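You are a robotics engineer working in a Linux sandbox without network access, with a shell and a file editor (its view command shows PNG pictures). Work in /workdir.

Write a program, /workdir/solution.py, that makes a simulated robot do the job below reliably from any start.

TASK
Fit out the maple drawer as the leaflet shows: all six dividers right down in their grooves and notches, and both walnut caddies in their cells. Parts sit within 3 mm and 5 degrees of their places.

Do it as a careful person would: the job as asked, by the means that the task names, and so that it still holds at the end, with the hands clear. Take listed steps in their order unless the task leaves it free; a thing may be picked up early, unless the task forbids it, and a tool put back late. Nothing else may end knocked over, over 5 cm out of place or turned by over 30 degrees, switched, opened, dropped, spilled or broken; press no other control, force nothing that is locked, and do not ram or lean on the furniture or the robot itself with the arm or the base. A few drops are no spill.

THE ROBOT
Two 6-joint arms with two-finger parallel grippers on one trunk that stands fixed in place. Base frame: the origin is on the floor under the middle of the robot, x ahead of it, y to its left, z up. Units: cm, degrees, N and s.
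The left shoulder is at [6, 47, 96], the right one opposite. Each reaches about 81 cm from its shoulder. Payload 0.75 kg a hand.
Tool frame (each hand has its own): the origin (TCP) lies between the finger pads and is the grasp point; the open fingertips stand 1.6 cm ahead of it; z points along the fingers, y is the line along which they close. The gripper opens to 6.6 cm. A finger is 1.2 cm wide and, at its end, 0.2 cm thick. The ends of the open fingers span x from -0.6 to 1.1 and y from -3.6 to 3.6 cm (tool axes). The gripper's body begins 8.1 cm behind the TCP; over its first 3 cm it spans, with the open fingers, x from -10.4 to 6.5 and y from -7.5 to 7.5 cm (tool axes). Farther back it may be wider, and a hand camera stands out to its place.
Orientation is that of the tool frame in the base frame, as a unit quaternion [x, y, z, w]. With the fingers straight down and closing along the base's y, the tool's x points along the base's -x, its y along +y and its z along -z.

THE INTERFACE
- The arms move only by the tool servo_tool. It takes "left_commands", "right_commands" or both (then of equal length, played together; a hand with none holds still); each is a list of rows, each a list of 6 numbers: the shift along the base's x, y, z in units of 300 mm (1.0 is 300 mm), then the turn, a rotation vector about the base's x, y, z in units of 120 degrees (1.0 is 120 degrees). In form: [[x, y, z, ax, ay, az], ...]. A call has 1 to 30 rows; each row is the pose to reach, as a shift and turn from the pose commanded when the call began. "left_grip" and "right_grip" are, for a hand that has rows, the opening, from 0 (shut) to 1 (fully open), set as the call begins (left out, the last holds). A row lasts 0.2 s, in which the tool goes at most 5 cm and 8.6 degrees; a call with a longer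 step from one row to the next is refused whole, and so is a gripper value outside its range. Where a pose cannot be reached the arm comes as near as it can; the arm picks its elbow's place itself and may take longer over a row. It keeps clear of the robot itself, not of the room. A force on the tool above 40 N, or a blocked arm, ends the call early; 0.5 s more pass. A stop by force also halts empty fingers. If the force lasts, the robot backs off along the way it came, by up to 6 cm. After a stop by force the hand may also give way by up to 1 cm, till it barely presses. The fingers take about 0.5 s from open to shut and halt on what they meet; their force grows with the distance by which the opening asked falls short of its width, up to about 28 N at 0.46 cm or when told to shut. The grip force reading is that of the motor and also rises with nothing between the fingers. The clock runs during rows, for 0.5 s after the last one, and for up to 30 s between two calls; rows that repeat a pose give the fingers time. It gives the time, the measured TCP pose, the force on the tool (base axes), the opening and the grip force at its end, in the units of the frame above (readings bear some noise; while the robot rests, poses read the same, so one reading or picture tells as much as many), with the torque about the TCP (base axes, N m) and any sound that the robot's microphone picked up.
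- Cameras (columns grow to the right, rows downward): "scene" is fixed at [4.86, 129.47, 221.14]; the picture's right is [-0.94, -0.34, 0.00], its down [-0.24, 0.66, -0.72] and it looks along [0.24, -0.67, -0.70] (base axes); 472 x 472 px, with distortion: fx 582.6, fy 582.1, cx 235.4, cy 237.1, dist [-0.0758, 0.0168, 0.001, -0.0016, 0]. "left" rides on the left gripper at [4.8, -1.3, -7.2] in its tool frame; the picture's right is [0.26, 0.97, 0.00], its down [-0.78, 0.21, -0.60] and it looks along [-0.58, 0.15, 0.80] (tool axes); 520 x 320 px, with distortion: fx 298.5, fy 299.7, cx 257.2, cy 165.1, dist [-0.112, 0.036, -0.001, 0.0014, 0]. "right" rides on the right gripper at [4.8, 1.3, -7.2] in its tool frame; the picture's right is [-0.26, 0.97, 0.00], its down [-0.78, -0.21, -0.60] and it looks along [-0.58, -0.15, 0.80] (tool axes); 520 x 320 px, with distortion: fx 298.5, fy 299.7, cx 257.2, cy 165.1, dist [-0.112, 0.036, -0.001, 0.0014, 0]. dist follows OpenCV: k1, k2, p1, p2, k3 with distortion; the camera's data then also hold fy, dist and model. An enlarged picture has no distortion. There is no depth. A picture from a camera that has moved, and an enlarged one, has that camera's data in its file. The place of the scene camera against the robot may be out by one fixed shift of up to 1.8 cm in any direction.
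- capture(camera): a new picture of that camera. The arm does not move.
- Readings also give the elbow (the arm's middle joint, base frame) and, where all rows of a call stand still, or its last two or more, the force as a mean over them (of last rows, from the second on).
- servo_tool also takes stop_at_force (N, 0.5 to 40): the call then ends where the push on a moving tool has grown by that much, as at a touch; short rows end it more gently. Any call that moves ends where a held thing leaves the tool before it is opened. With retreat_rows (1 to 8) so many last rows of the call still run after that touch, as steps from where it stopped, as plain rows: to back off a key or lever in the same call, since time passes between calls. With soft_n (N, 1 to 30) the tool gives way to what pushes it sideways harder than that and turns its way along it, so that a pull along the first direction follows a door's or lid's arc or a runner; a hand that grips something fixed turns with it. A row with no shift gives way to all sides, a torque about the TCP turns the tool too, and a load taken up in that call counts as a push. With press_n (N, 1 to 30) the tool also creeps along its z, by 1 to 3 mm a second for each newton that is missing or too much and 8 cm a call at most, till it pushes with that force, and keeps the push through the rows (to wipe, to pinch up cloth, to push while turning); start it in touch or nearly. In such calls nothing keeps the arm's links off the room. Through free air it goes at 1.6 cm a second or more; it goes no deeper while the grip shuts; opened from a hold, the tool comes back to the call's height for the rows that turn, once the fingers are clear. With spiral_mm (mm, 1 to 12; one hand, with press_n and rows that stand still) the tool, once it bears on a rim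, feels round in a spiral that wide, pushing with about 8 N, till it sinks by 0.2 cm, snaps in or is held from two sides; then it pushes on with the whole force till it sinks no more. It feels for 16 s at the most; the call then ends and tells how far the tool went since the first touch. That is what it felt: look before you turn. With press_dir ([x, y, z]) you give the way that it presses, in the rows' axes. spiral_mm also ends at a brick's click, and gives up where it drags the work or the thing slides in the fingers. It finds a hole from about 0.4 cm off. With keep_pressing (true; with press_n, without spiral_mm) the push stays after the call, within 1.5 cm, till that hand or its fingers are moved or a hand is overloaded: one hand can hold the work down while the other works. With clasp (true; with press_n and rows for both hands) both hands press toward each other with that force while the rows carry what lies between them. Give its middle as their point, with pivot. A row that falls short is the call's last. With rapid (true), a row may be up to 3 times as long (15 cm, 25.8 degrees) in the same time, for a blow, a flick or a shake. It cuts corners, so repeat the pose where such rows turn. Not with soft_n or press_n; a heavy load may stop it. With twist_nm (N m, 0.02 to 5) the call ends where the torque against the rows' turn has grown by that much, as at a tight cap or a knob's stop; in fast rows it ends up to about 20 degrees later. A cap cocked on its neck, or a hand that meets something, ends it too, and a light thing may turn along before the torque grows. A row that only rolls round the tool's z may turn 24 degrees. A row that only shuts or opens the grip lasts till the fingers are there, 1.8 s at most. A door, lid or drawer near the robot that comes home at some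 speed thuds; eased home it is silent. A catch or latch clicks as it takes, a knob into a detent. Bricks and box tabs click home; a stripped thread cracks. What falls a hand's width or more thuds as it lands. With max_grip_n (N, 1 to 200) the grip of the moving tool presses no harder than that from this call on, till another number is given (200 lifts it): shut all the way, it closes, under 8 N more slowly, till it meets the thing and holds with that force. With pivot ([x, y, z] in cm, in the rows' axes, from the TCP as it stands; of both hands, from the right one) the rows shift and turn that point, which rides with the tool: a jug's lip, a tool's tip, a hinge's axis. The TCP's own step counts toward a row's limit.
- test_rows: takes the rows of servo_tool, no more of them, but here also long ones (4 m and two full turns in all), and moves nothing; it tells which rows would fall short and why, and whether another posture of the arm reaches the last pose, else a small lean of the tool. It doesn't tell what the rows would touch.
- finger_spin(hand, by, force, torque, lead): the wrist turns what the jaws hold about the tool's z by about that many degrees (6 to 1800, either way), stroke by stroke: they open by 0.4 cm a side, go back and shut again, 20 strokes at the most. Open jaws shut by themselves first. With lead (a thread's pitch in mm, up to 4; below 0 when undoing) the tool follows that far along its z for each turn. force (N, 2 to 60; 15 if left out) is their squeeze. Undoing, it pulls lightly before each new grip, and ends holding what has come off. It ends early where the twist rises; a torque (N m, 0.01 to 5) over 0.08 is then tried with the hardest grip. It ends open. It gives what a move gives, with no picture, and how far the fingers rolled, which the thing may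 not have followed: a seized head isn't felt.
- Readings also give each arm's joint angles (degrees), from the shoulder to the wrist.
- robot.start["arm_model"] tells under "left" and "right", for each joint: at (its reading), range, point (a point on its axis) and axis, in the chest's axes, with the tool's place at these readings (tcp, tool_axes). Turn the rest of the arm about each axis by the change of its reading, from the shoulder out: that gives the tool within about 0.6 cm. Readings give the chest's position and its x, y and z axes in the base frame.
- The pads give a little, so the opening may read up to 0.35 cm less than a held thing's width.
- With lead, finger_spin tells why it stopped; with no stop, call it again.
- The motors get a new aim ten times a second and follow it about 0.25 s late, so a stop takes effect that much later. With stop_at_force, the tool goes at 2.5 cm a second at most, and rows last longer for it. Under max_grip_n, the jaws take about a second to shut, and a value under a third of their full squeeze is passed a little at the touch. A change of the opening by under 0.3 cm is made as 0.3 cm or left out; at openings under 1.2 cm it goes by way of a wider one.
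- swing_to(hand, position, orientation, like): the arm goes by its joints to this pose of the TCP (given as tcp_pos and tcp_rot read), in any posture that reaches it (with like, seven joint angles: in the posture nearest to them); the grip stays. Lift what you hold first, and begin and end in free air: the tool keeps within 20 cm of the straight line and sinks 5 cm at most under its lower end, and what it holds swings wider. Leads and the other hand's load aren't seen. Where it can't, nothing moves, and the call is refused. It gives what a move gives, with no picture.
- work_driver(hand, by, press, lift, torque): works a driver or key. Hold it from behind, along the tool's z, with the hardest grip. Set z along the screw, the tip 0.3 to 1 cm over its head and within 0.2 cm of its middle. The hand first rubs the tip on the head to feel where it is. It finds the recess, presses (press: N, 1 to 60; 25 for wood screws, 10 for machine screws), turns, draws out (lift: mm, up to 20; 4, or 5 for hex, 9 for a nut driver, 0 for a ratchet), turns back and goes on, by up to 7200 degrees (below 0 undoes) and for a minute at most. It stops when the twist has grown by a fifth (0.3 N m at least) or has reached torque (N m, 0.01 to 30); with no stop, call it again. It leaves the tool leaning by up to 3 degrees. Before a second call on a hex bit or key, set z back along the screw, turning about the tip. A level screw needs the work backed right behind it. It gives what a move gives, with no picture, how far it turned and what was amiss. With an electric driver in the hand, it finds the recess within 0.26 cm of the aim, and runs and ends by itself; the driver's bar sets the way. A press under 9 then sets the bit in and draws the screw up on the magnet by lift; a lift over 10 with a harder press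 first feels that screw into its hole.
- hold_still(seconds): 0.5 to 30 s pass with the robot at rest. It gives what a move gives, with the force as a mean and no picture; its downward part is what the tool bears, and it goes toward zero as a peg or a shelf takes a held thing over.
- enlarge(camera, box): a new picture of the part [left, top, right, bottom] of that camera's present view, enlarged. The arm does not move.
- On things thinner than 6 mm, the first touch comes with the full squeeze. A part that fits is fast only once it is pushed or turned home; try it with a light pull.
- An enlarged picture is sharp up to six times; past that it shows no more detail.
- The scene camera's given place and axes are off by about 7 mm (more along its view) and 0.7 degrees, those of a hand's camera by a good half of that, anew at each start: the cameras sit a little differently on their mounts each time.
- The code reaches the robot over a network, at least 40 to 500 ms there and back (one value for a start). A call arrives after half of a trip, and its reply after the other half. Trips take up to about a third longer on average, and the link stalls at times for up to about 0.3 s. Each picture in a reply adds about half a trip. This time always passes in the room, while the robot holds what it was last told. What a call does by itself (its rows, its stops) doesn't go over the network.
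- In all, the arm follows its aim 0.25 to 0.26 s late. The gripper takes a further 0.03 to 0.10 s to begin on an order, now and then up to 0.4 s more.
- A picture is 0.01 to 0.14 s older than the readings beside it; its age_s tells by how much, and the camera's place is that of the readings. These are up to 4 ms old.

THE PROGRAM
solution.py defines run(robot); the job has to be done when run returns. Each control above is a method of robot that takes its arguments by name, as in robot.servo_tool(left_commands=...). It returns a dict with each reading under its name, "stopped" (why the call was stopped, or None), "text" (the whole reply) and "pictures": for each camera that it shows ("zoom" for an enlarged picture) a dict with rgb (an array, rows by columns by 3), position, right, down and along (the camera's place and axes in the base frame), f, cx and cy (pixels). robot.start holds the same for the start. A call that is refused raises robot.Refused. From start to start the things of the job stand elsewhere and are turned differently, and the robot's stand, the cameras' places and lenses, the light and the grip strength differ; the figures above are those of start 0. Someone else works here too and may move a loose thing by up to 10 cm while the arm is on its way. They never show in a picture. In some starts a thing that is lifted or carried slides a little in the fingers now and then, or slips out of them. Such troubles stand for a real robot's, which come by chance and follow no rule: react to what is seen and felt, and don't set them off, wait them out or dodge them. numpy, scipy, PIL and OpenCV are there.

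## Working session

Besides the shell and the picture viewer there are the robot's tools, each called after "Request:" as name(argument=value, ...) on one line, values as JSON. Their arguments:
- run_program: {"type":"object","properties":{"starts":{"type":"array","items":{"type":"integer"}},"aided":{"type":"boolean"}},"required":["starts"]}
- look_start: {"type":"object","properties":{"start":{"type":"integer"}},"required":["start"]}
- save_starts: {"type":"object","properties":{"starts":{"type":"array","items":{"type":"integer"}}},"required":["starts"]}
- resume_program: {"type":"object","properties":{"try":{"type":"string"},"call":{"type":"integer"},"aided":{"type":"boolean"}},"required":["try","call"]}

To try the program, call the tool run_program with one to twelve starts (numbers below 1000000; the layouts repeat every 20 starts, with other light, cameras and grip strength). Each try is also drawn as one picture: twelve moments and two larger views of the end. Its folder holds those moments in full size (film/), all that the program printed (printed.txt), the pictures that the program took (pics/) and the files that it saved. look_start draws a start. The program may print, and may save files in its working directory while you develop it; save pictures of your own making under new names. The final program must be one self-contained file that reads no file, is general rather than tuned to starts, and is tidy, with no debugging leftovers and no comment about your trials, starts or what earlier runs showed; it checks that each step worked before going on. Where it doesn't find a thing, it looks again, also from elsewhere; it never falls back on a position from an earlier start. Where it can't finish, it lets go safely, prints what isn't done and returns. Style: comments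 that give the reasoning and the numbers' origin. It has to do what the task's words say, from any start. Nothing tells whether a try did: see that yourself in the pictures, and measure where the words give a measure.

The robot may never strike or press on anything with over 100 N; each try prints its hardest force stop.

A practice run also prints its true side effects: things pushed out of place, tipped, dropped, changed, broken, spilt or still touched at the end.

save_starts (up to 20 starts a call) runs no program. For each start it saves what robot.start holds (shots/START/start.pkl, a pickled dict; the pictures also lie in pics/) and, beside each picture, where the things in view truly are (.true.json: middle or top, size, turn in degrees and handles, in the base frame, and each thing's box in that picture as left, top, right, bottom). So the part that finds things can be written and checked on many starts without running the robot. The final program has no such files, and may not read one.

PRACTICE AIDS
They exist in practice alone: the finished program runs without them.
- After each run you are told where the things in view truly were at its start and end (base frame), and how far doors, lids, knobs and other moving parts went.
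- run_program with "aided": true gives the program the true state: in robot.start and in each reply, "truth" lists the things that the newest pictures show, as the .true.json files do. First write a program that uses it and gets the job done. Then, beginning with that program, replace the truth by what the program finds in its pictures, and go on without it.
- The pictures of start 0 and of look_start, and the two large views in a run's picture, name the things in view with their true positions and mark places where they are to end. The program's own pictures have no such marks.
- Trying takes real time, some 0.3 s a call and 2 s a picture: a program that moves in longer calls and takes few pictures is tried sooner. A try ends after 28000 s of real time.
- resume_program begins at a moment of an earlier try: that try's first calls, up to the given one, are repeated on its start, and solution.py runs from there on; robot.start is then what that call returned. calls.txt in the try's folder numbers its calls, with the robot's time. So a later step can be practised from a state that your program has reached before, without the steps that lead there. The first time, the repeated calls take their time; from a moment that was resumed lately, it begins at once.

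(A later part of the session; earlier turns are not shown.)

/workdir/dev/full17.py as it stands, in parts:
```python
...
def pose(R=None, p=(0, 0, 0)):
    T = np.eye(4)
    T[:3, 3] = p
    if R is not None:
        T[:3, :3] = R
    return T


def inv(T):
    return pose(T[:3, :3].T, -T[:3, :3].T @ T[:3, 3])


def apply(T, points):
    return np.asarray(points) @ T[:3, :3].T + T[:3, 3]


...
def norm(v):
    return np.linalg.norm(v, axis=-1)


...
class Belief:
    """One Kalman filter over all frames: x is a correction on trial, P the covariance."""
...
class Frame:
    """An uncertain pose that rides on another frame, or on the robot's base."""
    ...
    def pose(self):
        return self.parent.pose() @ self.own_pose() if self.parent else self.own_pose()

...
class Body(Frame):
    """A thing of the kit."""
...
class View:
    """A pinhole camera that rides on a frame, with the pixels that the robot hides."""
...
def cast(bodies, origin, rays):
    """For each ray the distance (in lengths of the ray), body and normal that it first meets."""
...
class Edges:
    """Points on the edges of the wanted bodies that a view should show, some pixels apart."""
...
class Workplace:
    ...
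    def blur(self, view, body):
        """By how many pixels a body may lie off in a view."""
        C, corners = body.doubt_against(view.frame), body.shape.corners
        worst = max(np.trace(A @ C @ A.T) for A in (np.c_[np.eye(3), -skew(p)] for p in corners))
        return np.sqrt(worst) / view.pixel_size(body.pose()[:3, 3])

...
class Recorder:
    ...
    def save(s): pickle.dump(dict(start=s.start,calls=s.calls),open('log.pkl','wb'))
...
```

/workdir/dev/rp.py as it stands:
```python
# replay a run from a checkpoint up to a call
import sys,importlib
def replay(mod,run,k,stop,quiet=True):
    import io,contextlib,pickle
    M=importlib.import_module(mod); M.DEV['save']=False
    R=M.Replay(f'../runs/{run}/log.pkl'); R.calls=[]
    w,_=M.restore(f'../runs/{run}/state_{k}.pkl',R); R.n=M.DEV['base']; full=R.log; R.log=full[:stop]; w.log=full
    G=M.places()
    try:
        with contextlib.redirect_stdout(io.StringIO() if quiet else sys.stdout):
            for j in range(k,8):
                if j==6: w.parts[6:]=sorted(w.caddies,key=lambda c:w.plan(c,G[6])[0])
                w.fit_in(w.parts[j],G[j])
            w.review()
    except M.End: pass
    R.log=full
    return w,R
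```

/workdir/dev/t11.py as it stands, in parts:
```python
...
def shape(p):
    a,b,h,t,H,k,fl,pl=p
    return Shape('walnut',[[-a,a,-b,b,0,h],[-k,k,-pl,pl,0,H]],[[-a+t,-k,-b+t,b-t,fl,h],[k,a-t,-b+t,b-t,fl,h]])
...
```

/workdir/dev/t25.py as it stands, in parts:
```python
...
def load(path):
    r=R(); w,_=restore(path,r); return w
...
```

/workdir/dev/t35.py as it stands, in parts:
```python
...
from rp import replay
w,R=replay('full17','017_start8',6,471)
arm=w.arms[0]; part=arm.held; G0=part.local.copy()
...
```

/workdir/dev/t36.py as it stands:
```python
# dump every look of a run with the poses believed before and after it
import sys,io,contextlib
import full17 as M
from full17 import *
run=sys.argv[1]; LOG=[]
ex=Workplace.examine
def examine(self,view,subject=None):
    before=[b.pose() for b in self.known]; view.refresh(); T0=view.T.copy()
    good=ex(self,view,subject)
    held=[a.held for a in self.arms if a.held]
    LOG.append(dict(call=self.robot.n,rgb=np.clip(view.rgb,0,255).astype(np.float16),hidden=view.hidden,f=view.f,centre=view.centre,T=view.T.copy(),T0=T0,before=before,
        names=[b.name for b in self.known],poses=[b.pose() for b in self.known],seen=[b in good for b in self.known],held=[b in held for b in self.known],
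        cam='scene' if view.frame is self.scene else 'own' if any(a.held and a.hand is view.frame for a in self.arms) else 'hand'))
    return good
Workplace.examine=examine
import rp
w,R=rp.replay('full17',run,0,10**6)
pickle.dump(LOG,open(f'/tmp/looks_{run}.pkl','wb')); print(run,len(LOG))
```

```bash
cd /workdir/dev; sed -i 's/^w,R=rp.replay(.full17.,run,0,10\*\*6)/try: rp.replay("full17",run,0,10**6)\nexcept AssertionError: print("diverged")/' t36.py; python3 t36.py 017_start18 &
cat > lk.py <<'EOF'
# rebuild a view and bodies from a dumped look
import pickle, numpy as np
def rebuild(M,L,sigma=None):
    b=M.Belief(); cam=M.Frame(b,None,L['T'],np.zeros(6))
    bodies=[M.Body(b,n,None,P,np.zeros(6)) for n,P in zip(L['names'],L['poses'])]
    v=M.View(cam,np.eye(4),L['f'],L['centre'],L['hidden'].shape[::-1]); v.hidden=L['hidden']; v.rgb=L['rgb'].astype(np.float32)
    return b,v,bodies
EOF
cat > t37.py <<'EOF'
import sys
import full17 as M
from full17 import *
from lk import *
rows=[]
for run in sys.argv[2:]:
  for n,L in enumerate(pickle.load(open(f'/tmp/looks_{run}.pkl','rb'))):
    if run=='017_start8' and 474<L['call']<606: continue
    if not any(L['seen']): continue
    b,v,bodies=rebuild(M,L); e=Edges(v,bodies,bodies[1:])
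    if len(e.owner)<10: continue
    cls=[]
    for sign in (-1,1):
        rays=v.rays(e.pixel+1.3*sign*e.across); far,which,normal=cast(bodies,v.T[:3,3],rays); hit=v.T[:3,3]+rays*far[:,None]
        c=np.array([['maple','cherry','walnut','board'].index(x.shape.wood) for x in bodies]+[4])[which]*2+(normal[:,2]<0.7)
        for body in bodies: c[(abs(apply(inv(body.pose()),hit)-body.shape.middle)<body.shape.hollow).all(1)]=10
        cls.append((c,which,normal,hit))
    par=(cls[0][1]==cls[1][1])&((cls[0][2]*cls[1][2]).sum(1)>0.9)
    offsets=np.arange(-4.5,4.6,.5); along=e.across[:,None,None,::-1]*[1,-1]*np.array([[-2],[0],[2]])
    grid=e.pixel[:,None,None]+e.across[:,None,None]*offsets[:,None,None]+along
    u,vv=grid.reshape(len(grid),-1,2).astype(np.float32).transpose(2,0,1)
    col=cv2.remap(v.rgb,u,vv,cv2.INTER_CUBIC,borderMode=cv2.BORDER_REPLICATE).reshape(len(grid),-1,3,3).mean(2)
    ratio=(col[:,2:]-col[:,:-2])/(cv2.blur(col,(13,1))[:,1:-1]+15); mid=ratio.shape[1]//2
    r=ratio[:,mid-1:mid+2]; r=r[np.arange(len(r)),norm(r).argmax(1)]
    rows.append(np.c_[np.full(len(r),int(run.split('start')[1])),np.full(len(r),n),np.full(len(r),['scene','own','hand'].index(L['cam'])),cls[0][0],cls[1][0],cls[0][1]==cls[1][1],par,r,np.array(L['held'])[1:][e.owner]])
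np.save(sys.argv[1],np.concatenate(rows))
EOF
python3 t37.py /tmp/st1.npy 017_start8 017_start2 017_start13; wait; python3 t37.py /tmp/st2.npy 017_start18
cat > t38.py <<'EOF'
import numpy as np
A=np.concatenate([np.load('/tmp/st1.npy'),np.load('/tmp/st2.npy')]); N=['mapleT','mapleS','cherryT','cherryS','walnutT','walnutS','boardT','boardS','backT','backS','hollow']
sw=A[:,3]>A[:,4]; A[sw,3],A[sw,4]=A[sw,4],A[sw,3].copy(); A[sw,7:10]*=-1
import collections
for (a,b,same,par),n in sorted(collections.Counter(map(tuple,A[:,3:7].astype(int))).items()):
    if n<400: continue
    m=(A[:,3:7]==(a,b,same,par)).all(1); r=A[m,7:10]; l=r.mean(1); t=2*(r[:,0]-r[:,1]); y=2*(r[:,1]-r[:,2]); f=lambda x:' '.join('%5.2f'%p for p in np.percentile(x,[5,25,50,75,95]))
    print(f'{N[a]:8s}->{N[b]:8s} {"same" if same else "    "} {"par" if par else "   "} n{n:6d} light {f(l)} | red {f(t)} | yel {f(y)}')
EOF
python3 t38.py
```

```text
diverged
017_start18 185
mapleT  ->mapleT   same par n 14100 light -0.65 -0.42 -0.13  0.21  0.59 | red -0.14 -0.03  0.03  0.08  0.17 | yel -0.16 -0.03  0.02  0.10  0.18
mapleT  ->mapleS   same     n 98751 light -0.39 -0.21 -0.13 -0.03  0.16 | red -0.03  0.02  0.04  0.07  0.11 | yel -0.03  0.04  0.07  0.09  0.15
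mapleT  ->cherryT           n 50993 light -0.31 -0.09  0.08  0.29  0.50 | red -0.10 -0.01  0.08  0.16  0.21 | yel -0.16 -0.07  0.02  0.10  0.17
mapleT  ->cherryS           n 68466 light -0.49 -0.24 -0.09  0.06  0.31 | red -0.06  0.05  0.13  0.19  0.24 | yel -0.07  0.03  0.10  0.16  0.21
mapleT  ->walnutT           n  1341 light -0.54 -0.37 -0.20 -0.06  0.28 | red -0.13  0.01  0.05  0.08  0.12 | yel -0.15 -0.05 -0.01  0.03  0.11
mapleT  ->walnutS           n  4205 light -0.65 -0.41 -0.05  0.03  0.45 | red -0.09 -0.00  0.04  0.10  0.14 | yel -0.08 -0.01  0.04  0.08  0.14
mapleT  ->boardT            n 16895 light -0.39 -0.18 -0.10 -0.04  0.17 | red -0.04 -0.01  0.00  0.02  0.06 | yel -0.05 -0.00  0.02  0.06  0.11
mapleT  ->boardS            n  1289 light -0.53 -0.45 -0.39 -0.29 -0.14 | red  0.03  0.07  0.09  0.10  0.14 | yel  0.06  0.13  0.17  0.19  0.22
mapleT  ->backS             n 20153 light -0.54 -0.27 -0.13 -0.04  0.10 | red -0.08 -0.03  0.01  0.04  0.08 | yel -0.14 -0.04  0.02  0.06  0.12
mapleS  ->mapleS   same     n 18457 light -0.44 -0.22  0.03  0.23  0.46 | red -0.11 -0.04 -0.00  0.04  0.11 | yel -0.19 -0.07 -0.01  0.07  0.18
mapleS  ->mapleS   same par n  5297 light -0.38 -0.25 -0.13  0.23  0.41 | red -0.10 -0.03  0.00  0.04  0.10 | yel -0.15 -0.06  0.01  0.07  0.14
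mapleS  ->cherryT           n 21927 light -0.23 -0.02  0.14  0.29  0.47 | red -0.09 -0.02  0.04  0.10  0.16 | yel -0.17 -0.11 -0.05  0.02  0.12
mapleS  ->cherryS           n 16236 light -0.33 -0.18 -0.06  0.12  0.32 | red -0.05  0.03  0.09  0.15  0.20 | yel -0.10 -0.01  0.06  0.12  0.19
mapleS  ->walnutT           n  2548 light -0.30 -0.16 -0.06  0.11  0.31 | red -0.09 -0.02  0.03  0.06  0.09 | yel -0.15 -0.08 -0.03  0.00  0.05
mapleS  ->walnutS           n  1687 light -0.29 -0.03  0.01  0.05  0.32 | red -0.06 -0.01  0.01  0.04  0.09 | yel -0.08 -0.02  0.00  0.03  0.08
mapleS  ->boardT            n 19766 light -0.26 -0.11 -0.05  0.03  0.09 | red -0.05 -0.03 -0.02 -0.00  0.04 | yel -0.07 -0.04 -0.02  0.00  0.07
cherryT ->cherryT           n  3341 light -0.34 -0.19  0.02  0.20  0.34 | red -0.16 -0.08  0.00  0.08  0.15 | yel -0.18 -0.09  0.01  0.09  0.16
cherryT ->cherryS           n 20935 light -0.58 -0.44 -0.31 -0.19  0.06 | red -0.03  0.05  0.11  0.15  0.22 | yel -0.03  0.08  0.14  0.18  0.23
cherryT ->cherryS  same     n 97923 light -0.38 -0.24 -0.15 -0.05  0.15 | red -0.09  0.01  0.07  0.11  0.18 | yel -0.07  0.04  0.11  0.16  0.23
cherryT ->walnutT           n  1262 light -0.48 -0.37 -0.29 -0.23 -0.10 | red -0.09 -0.04 -0.02  0.01  0.09 | yel -0.10 -0.05 -0.03  0.00  0.05
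cherryT ->walnutS           n  2354 light -0.62 -0.47 -0.34 -0.17  0.07 | red -0.10 -0.00  0.06  0.11  0.17 | yel -0.13 -0.01  0.04  0.09  0.15
cherryT ->boardT            n  6280 light -0.33 -0.12  0.05  0.15  0.35 | red -0.21 -0.18 -0.14 -0.08  0.00 | yel -0.13 -0.08 -0.04  0.02  0.09
cherryT ->backS             n  3486 light -0.39 -0.02  0.12  0.20  0.32 | red -0.26 -0.19 -0.15 -0.09  0.02 | yel -0.19 -0.12 -0.07 -0.01  0.07
cherryS ->cherryS           n 11456 light -0.31 -0.12  0.04  0.16  0.31 | red -0.12 -0.06 -0.01  0.04  0.12 | yel -0.14 -0.06 -0.00  0.05  0.13
cherryS ->cherryS  same     n 14089 light -0.40 -0.21  0.04  0.23  0.41 | red -0.20 -0.11 -0.01  0.10  0.18 | yel -0.21 -0.12 -0.01  0.10  0.20
cherryS ->cherryS  same par n  1110 light -0.17 -0.07 -0.02  0.07  0.16 | red -0.09 -0.04 -0.00  0.03  0.09 | yel -0.09 -0.04  0.00  0.04  0.11
cherryS ->walnutT           n  1189 light -0.15  0.19  0.33  0.42  0.57 | red -0.24 -0.20 -0.16 -0.11 -0.02 | yel -0.23 -0.18 -0.14 -0.08 -0.01
cherryS ->walnutS           n  1063 light -0.31 -0.02  0.03  0.16  0.43 | red -0.19 -0.13 -0.02  0.01  0.05 | yel -0.17 -0.09 -0.02  0.02  0.07
cherryS ->boardT            n  7245 light -0.23  0.03  0.20  0.28  0.39 | red -0.26 -0.23 -0.19 -0.11 -0.01 | yel -0.23 -0.19 -0.14 -0.07  0.03
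cherryS ->backS             n  2802 light -0.22  0.10  0.21  0.30  0.46 | red -0.29 -0.23 -0.20 -0.16 -0.07 | yel -0.24 -0.18 -0.15 -0.11 -0.05
walnutT ->walnutS  same     n 12025 light -0.42 -0.20 -0.09  0.03  0.24 | red -0.06  0.01  0.06  0.10  0.19 | yel -0.03  0.04  0.08  0.12  0.17
walnutT ->boardT            n  1723 light -0.02  0.19  0.28  0.40  0.50 | red -0.12 -0.09 -0.07 -0.05  0.01 | yel -0.08 -0.02 -0.01  0.02  0.06
walnutT ->backS             n  2730 light -0.35  0.17  0.28  0.39  0.52 | red -0.28 -0.10 -0.07 -0.04  0.01 | yel -0.07 -0.04 -0.01  0.02  0.25
walnutT ->hollow   same     n 12716 light -0.64 -0.49 -0.37 -0.28 -0.13 | red -0.00  0.05  0.08  0.11  0.16 | yel -0.04  0.01  0.06  0.09  0.13
walnutT ->hollow   same par n  3153 light -0.63 -0.54 -0.48 -0.39 -0.16 | red -0.05 -0.01  0.01  0.04  0.10 | yel -0.07 -0.04 -0.01  0.01  0.08
walnutS ->walnutS  same     n  2587 light -0.25 -0.08  0.03  0.10  0.25 | red -0.09 -0.04 -0.01  0.02  0.09 | yel -0.08 -0.03 -0.01  0.02  0.07
walnutS ->boardT            n  3533 light  0.02  0.18  0.31  0.44  0.61 | red -0.13 -0.11 -0.08 -0.05 -0.01 | yel -0.14 -0.11 -0.07 -0.04 -0.00
walnutS ->backS             n  2441 light -0.31  0.11  0.28  0.45  0.62 | red -0.37 -0.14 -0.10 -0.07 -0.00 | yel -0.16 -0.11 -0.06 -0.02  0.29
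walnutS ->hollow   same     n  1294 light -0.79 -0.60 -0.42 -0.13  0.51 | red -0.25 -0.02  0.07  0.16  0.21 | yel -0.23 -0.04  0.05  0.13  0.17
walnutS ->hollow   same par n   491 light -0.82 -0.73 -0.53 -0.39 -0.16 | red -0.04  0.06  0.13  0.17  0.21 | yel -0.09  0.02  0.09  0.11  0.14
backS   ->hollow            n   738 light -0.82 -0.69 -0.55 -0.43  0.29 | red  0.04  0.10  0.13  0.16  0.32 | yel -0.29  0.02  0.05  0.09  0.13
hollow  ->hollow   same     n  6547 light -0.28 -0.10 -0.01  0.07  0.22 | red -0.11 -0.04 -0.00  0.05  0.12 | yel -0.10 -0.04 -0.00  0.04  0.11
```

```bash
cd /workdir; grep -v '^  look\|^   colour' runs/017_start13/printed.txt | awk '/checkpoint 3/{f=1} /checkpoint 4/{f=0} f' | cut -c1-190
```

```text
checkpoint 3 at call 285
cross divider cost 4.4 right [-6.39  0.    4.17] [ 0.42  0.   -0.91] 0.6 [ 0.  -5.1  0.6] 285
   opening 0.52 [ 0.48  1.63 -1.37  0.18  0.37  0.01]
@   -5.5-16.5 -1.7  0.0 | s -1.9 y  1.9  3.1 d -0.5-10.5 -> s -2.7 y  1.7  2.2 d  0.2-10.7 lean 24.6 [-6.36  4.03] [36.6, 8.2, 84.6] 0.0 2 [81.6, 87.6]
@    5.5 -5.5 -1.7  0.0 | s -1.0 y  1.1  1.8 d  9.1 -1.7 -> s -1.0 y  1.2  2.6 d  9.4 -0.3 lean 24.7 [-6.35  4.04] [36.4, 8.2, 83.7] -1.0 2 [80.7, 86.6]
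@    5.5 -5.5  0.9  0.0 | s -0.3 y  1.0  2.0 d  6.4 -4.3 ->  lean 24.7 [-6.35  4.04] 
@    5.5 -5.5  1.4 -1.0 | s  0.3 y  1.0  0.2 d  6.2 -4.2 ->  lean 24.7 [-6.35  4.04] 
@    6.0  7.0  1.4 -1.0 | s  1.0 y  0.8  0.8 d  5.7  8.2 -> s  0.1 y  0.9 -0.2 d  5.4  8.1 lean 24.8 [-6.36  4.  ] [36.5, 8.4, 83.4] 0.0 1 [80.7, 86.1]
@   17.0 17.0  1.0  0.0 | s  0.3 y  0.4  1.2 d 15.8 16.6 -> s  0.5 y  0.6  0.3 d 16.0 17.7 lean 25.0 [-6.34  4.03] [36.4, 8.3, 82.4] 0.0 0 [79.8, 85.0]
@   43.0 43.0  0.0  0.0 | s -0.0 y -0.2  0.5 d 43.7 44.1 -> s -0.6 y -0.4 -0.2 d 43.7 45.6 lean 25.3 [-6.39  4.  ] [36.5, 8.4, 79.6] 0.0 0 [77.0, 82.2]
@   59.5 59.5  0.0  0.0 | s -0.2 y -0.4 -0.2 d 57.5 57.1 -> s -0.2 y -0.2 -0.6 d 57.8 58.4 lean 25.5 [-6.37  4.  ] [36.5, 8.4, 78.3] 0.0 0 [75.8, 80.8]
   left at [-0.57  0.55  0.41  0.08 -0.04 -0.33]
```

```bash
cd /workdir; grep -v '^  look\|^   colour' runs/017_start13/printed.txt | awk '/checkpoint 2/{f=1} /checkpoint 3/{f=0} f' | cut -c1-190
```

```text
checkpoint 2 at call 145
cross divider cost 5.3 left [-6.4  0.   4.2] [ 0.5   0.   -0.87] 0.6 [0.  5.1 0.6] 145
   opening 0.52 [ 0.19 -0.49  1.74  0.16 -0.02  0.14]
@   -5.5-16.5 -1.7  0.0 | s -0.9 y  1.7  2.4 d -5.0-15.7 -> s -1.3 y  1.4  1.9 d -5.2-16.5 lean 30.3 [-6.43  4.21] [36.5, 18.4, 85.2] 0.0 3 [82.1, 88.3]
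@    5.5 -5.5 -1.7  0.0 | s -1.4 y -0.3 -0.2 d  5.4 -5.1 -> s -1.2 y -0.0  0.4 d  5.8 -4.1 lean 30.5 [-6.43  4.26] [36.5, 18.5, 84.0] 0.0 3 [81.0, 87.1]
@    5.5 -5.5  0.9  0.0 | s  0.2 y -0.1  0.2 d  4.6 -7.4 ->  lean 30.5 [-6.43  4.26] 
@    6.0  7.0  0.9  0.0 | s -0.3 y  1.0  1.6 d  4.8  4.7 -> s -0.6 y  0.9  2.2 d  5.6  0.3 lean 29.3 [-6.4   4.21] [36.5, 18.4, 83.8] -1.0 2 [80.9, 86.6]
@    5.5 -5.5  0.9  0.0 | s  0.3 y  0.2 -0.6 d  4.5 -6.7 ->  lean 29.3 [-6.4   4.21] 
@    6.0  7.0  0.9  0.0 | s -0.6 y  1.0  2.4 d  5.0  4.2 -> s -1.4 y  0.6  2.2 d  6.4  0.1 lean 28.1 [-6.38  4.21] [36.6, 18.4, 83.8] -1.0 2 [80.9, 86.6]
@   -5.5-16.5 -1.7  0.0 | s -2.1 y -0.3 -0.9 d -6.0-17.1 -> s -2.4 y -0.2 -1.6 d -5.5-18.8 lean 27.6 [-6.37  4.22] [36.6, 18.7, 85.3] 0.0 3 [82.1, 88.4]
@    5.5 -5.5 -1.7  0.0 | s -1.2 y -0.4 -1.0 d  4.8 -5.4 -> s -1.5 y -0.6 -1.4 d  4.6 -5.5 lean 27.6 [-6.38  4.23] [36.5, 18.7, 84.1] 0.0 2 [81.1, 87.1]
@    5.5 -5.5  0.9  0.0 | s  0.3 y  0.5 -0.3 d  4.7 -5.6 ->  lean 27.6 [-6.38  4.23] 
@    6.0  7.0  0.9  0.0 | s  0.1 y  0.7  1.8 d  5.3  4.9 -> s -0.3 y  0.6  2.0 d  6.5  0.1 lean 26.3 [-6.31  4.21] [36.5, 18.4, 83.7] -1.0 2 [80.9, 86.6]
@    5.5 -5.5  0.9  0.0 | s  0.5 y -0.1 -0.7 d  5.0 -6.8 ->  lean 26.3 [-6.31  4.21] 
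@    6.0  7.0  0.9  0.0 | s  0.4 y  0.7  2.9 d  5.2  5.5 -> s -0.8 y  0.4  2.2 d  7.2 -0.6 lean 24.5 [-6.29  4.21] [36.5, 18.4, 83.7] -1.0 2 [80.8, 86.6]
@   -5.5-16.5 -1.7  0.0 | s -2.5 y  1.8  2.8 d -5.8-17.7 -> s -1.8 y  0.5  0.8 d -5.7-17.6 lean 24.5 [-6.23  4.2 ] [36.6, 18.4, 85.2] 0.0 3 [82.1, 88.3]
@    5.5 -5.5 -1.7  0.0 | s -0.8 y -0.3 -0.9 d  6.5 -4.1 -> s -1.4 y -0.5 -1.0 d  6.5 -4.5 lean 24.4 [-6.29  4.19] [36.5, 18.6, 83.9] 0.0 3 [80.9, 87.0]
@    5.5 -5.5  0.9  0.0 | s  0.5 y -0.3 -0.7 d  5.2 -6.0 ->  lean 24.4 [-6.29  4.19] 
@    6.0  7.0  0.9  0.0 | s  0.6 y  0.6  1.6 d  5.5  5.4 -> s -0.7 y  0.4  1.5 d  7.1 -0.6 lean 22.8 [-6.26  4.18] [36.5, 18.5, 83.7] -1.0 2 [80.8, 86.6]
@    5.5 -5.5  0.9  0.0 | s  0.0 y -0.5 -1.2 d  5.0 -6.3 ->  lean 22.8 [-6.26  4.18] 
@    5.5 -5.5  1.1  0.7 | s -0.2 y -0.4 -0.9 d  5.0 -6.3 ->  lean 22.8 [-6.26  4.18] 
@    5.5 -5.5  1.4  1.2 | s  0.2 y -0.5  0.2 d  5.7 -5.2 ->  lean 22.8 [-6.26  4.18] 
@    6.0  7.0  1.4  1.2 | s  0.3 y  0.6  2.6 d  5.3  4.6 -> s  0.1 y  0.4  2.6 d  7.3 -0.5 lean 21.2 [-6.17  4.21] [36.4, 18.4, 83.7] -1.0 2 [80.8, 86.6]
@   -5.5-16.5 -1.7  0.0 | s -2.6 y -1.6 -2.1 d -5.4-16.3 -> s -2.7 y -1.5 -2.2 d -5.5-17.3 lean 21.0 [-6.18  4.18] [36.6, 18.6, 85.2] 0.0 3 [82.1, 88.3]
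@    5.5 -5.5 -1.7  0.0 | s -2.6 y -0.3 -1.6 d  5.2 -6.0 -> s -2.1 y -0.4 -0.7 d  3.7 -0.7 lean 22.6 [-6.25  4.2 ] [36.6, 18.5, 83.9] 0.0 2 [81.1, 86.7]
@    5.5 -5.5  0.9  0.0 | s  0.4 y -0.9 -0.8 d  4.5 -6.0 ->  lean 22.6 [-6.25  4.2 ] 
@    6.0  7.0  0.9  0.0 | s  0.8 y -0.2  0.2 d  5.3  6.5 -> s -0.4 y -0.6 -0.0 d  7.6  0.1 lean 20.6 [-6.22  4.2 ] [36.4, 18.5, 83.7] 0.0 2 [80.8, 86.6]
@    5.5 -5.5  0.9  0.0 | s  0.2 y -0.6 -1.7 d  5.6 -4.2 ->  lean 20.6 [-6.22  4.2 ] 
@    5.5 -5.5  0.9  1.0 | s -0.1 y -0.7  0.2 d  5.8 -4.6 ->  lean 20.6 [-6.22  4.2 ] 
@    5.5 -5.5  1.2  0.9 | s  0.1 y -0.6  1.0 d  5.1 -5.7 ->  lean 20.6 [-6.22  4.2 ] 
@    6.0  7.0  1.2  0.9 | s  0.7 y -0.4  1.1 d  5.6  5.0 -> s  0.2 y -0.6  1.2 d  7.3  0.4 lean 19.2 [-6.16  4.21] [36.4, 18.4, 83.7] -1.0 2 [80.8, 86.6]
@   -5.5-16.5 -1.7  0.0 | s  0.4 y -2.1 -2.7 d -4.4-13.3 -> s  0.6 y -2.0 -2.9 d -4.0-14.1 lean 19.0 [-6.1   4.21] [36.3, 18.9, 85.0] 0.0 2 [82.0, 88.0]
@   -5.5-16.5 -1.7  0.0 | s -1.8 y  1.1  1.2 d -5.6-16.8 -> s -1.5 y  0.9  1.0 d -5.4-17.0 lean 18.9 [-6.09  4.21] [36.5, 18.6, 85.2] 0.0 3 [82.1, 88.3]
@    5.5 -5.5 -1.7  0.0 | s -2.2 y  0.0  1.0 d  5.0 -6.8 -> s -2.0 y  0.3  0.4 d  5.1 -7.2 lean 18.7 [-6.07  4.2 ] [36.6, 18.7, 84.2] 0.0 3 [81.1, 87.2]
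@    5.5 -5.5  0.9  0.0 | s  0.6 y  0.6 -0.1 d  5.2 -6.9 ->  lean 18.7 [-6.07  4.2 ] 
@    6.0  7.0  0.9  0.0 | s  1.1 y  0.9  0.9 d  4.9  5.3 -> s  0.6 y  0.6  0.4 d  4.7  5.2 lean 18.8 [-6.11  4.19] [36.4, 18.6, 83.6] 0.0 1 [81.0, 86.1]
@   17.0 17.0  0.5  0.0 | s  0.7 y  0.7  0.6 d 16.4 16.0 -> s  0.5 y  0.6  0.4 d 16.2 15.8 lean 18.8 [-6.12  4.18] [36.4, 18.6, 82.4] 0.0 0 [79.9, 85.0]
The left arm: stopped in row 10 (left hand): the force on the tool changed by as much as was asked; the commanded pose now lies on the row's line, as far along as the tool got
@   43.0 43.0  0.0  0.0 | s -0.7 y  1.7  3.0 d 35.4 33.6 -> s -0.7 y  1.1  2.0 d 36.4 30.7 lean 18.0 [-6.06  4.18] [36.5, 18.5, 80.7] 0.0 1 [78.0, 83.4]
@   27.0 27.0  0.0  0.0 | s -0.4 y  1.1  1.2 d 25.8 25.5 -> s -0.6 y  1.0  0.8 d 25.8 26.4 lean 18.2 [-6.08  4.2 ] [36.6, 18.6, 81.5] 0.0 0 [78.9, 84.0]
@   27.0 27.0  0.9  0.0 | s  0.7 y  0.7  0.7 d 26.5 26.5 ->  lean 18.2 [-6.08  4.2 ] 
@   43.0 43.0  0.9  0.0 | s -0.2 y  0.7  0.8 d 42.2 41.7 -> s -0.5 y  0.4  0.6 d 42.0 40.6 lean 18.2 [-6.08  4.18] [36.5, 18.6, 79.9] 0.0 0 [77.4, 82.4]
@   59.5 59.5  0.0  0.0 | s -0.9 y  0.8  1.6 d 58.0 56.5 -> s -0.7 y  0.7  1.2 d 57.9 57.3 lean 18.4 [-6.07  4.2 ] [36.6, 18.6, 78.3] 0.0 0 [75.8, 80.8]
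   left at [ 0.67 -0.21  0.49  0.23 -0.21 -0.24]
```

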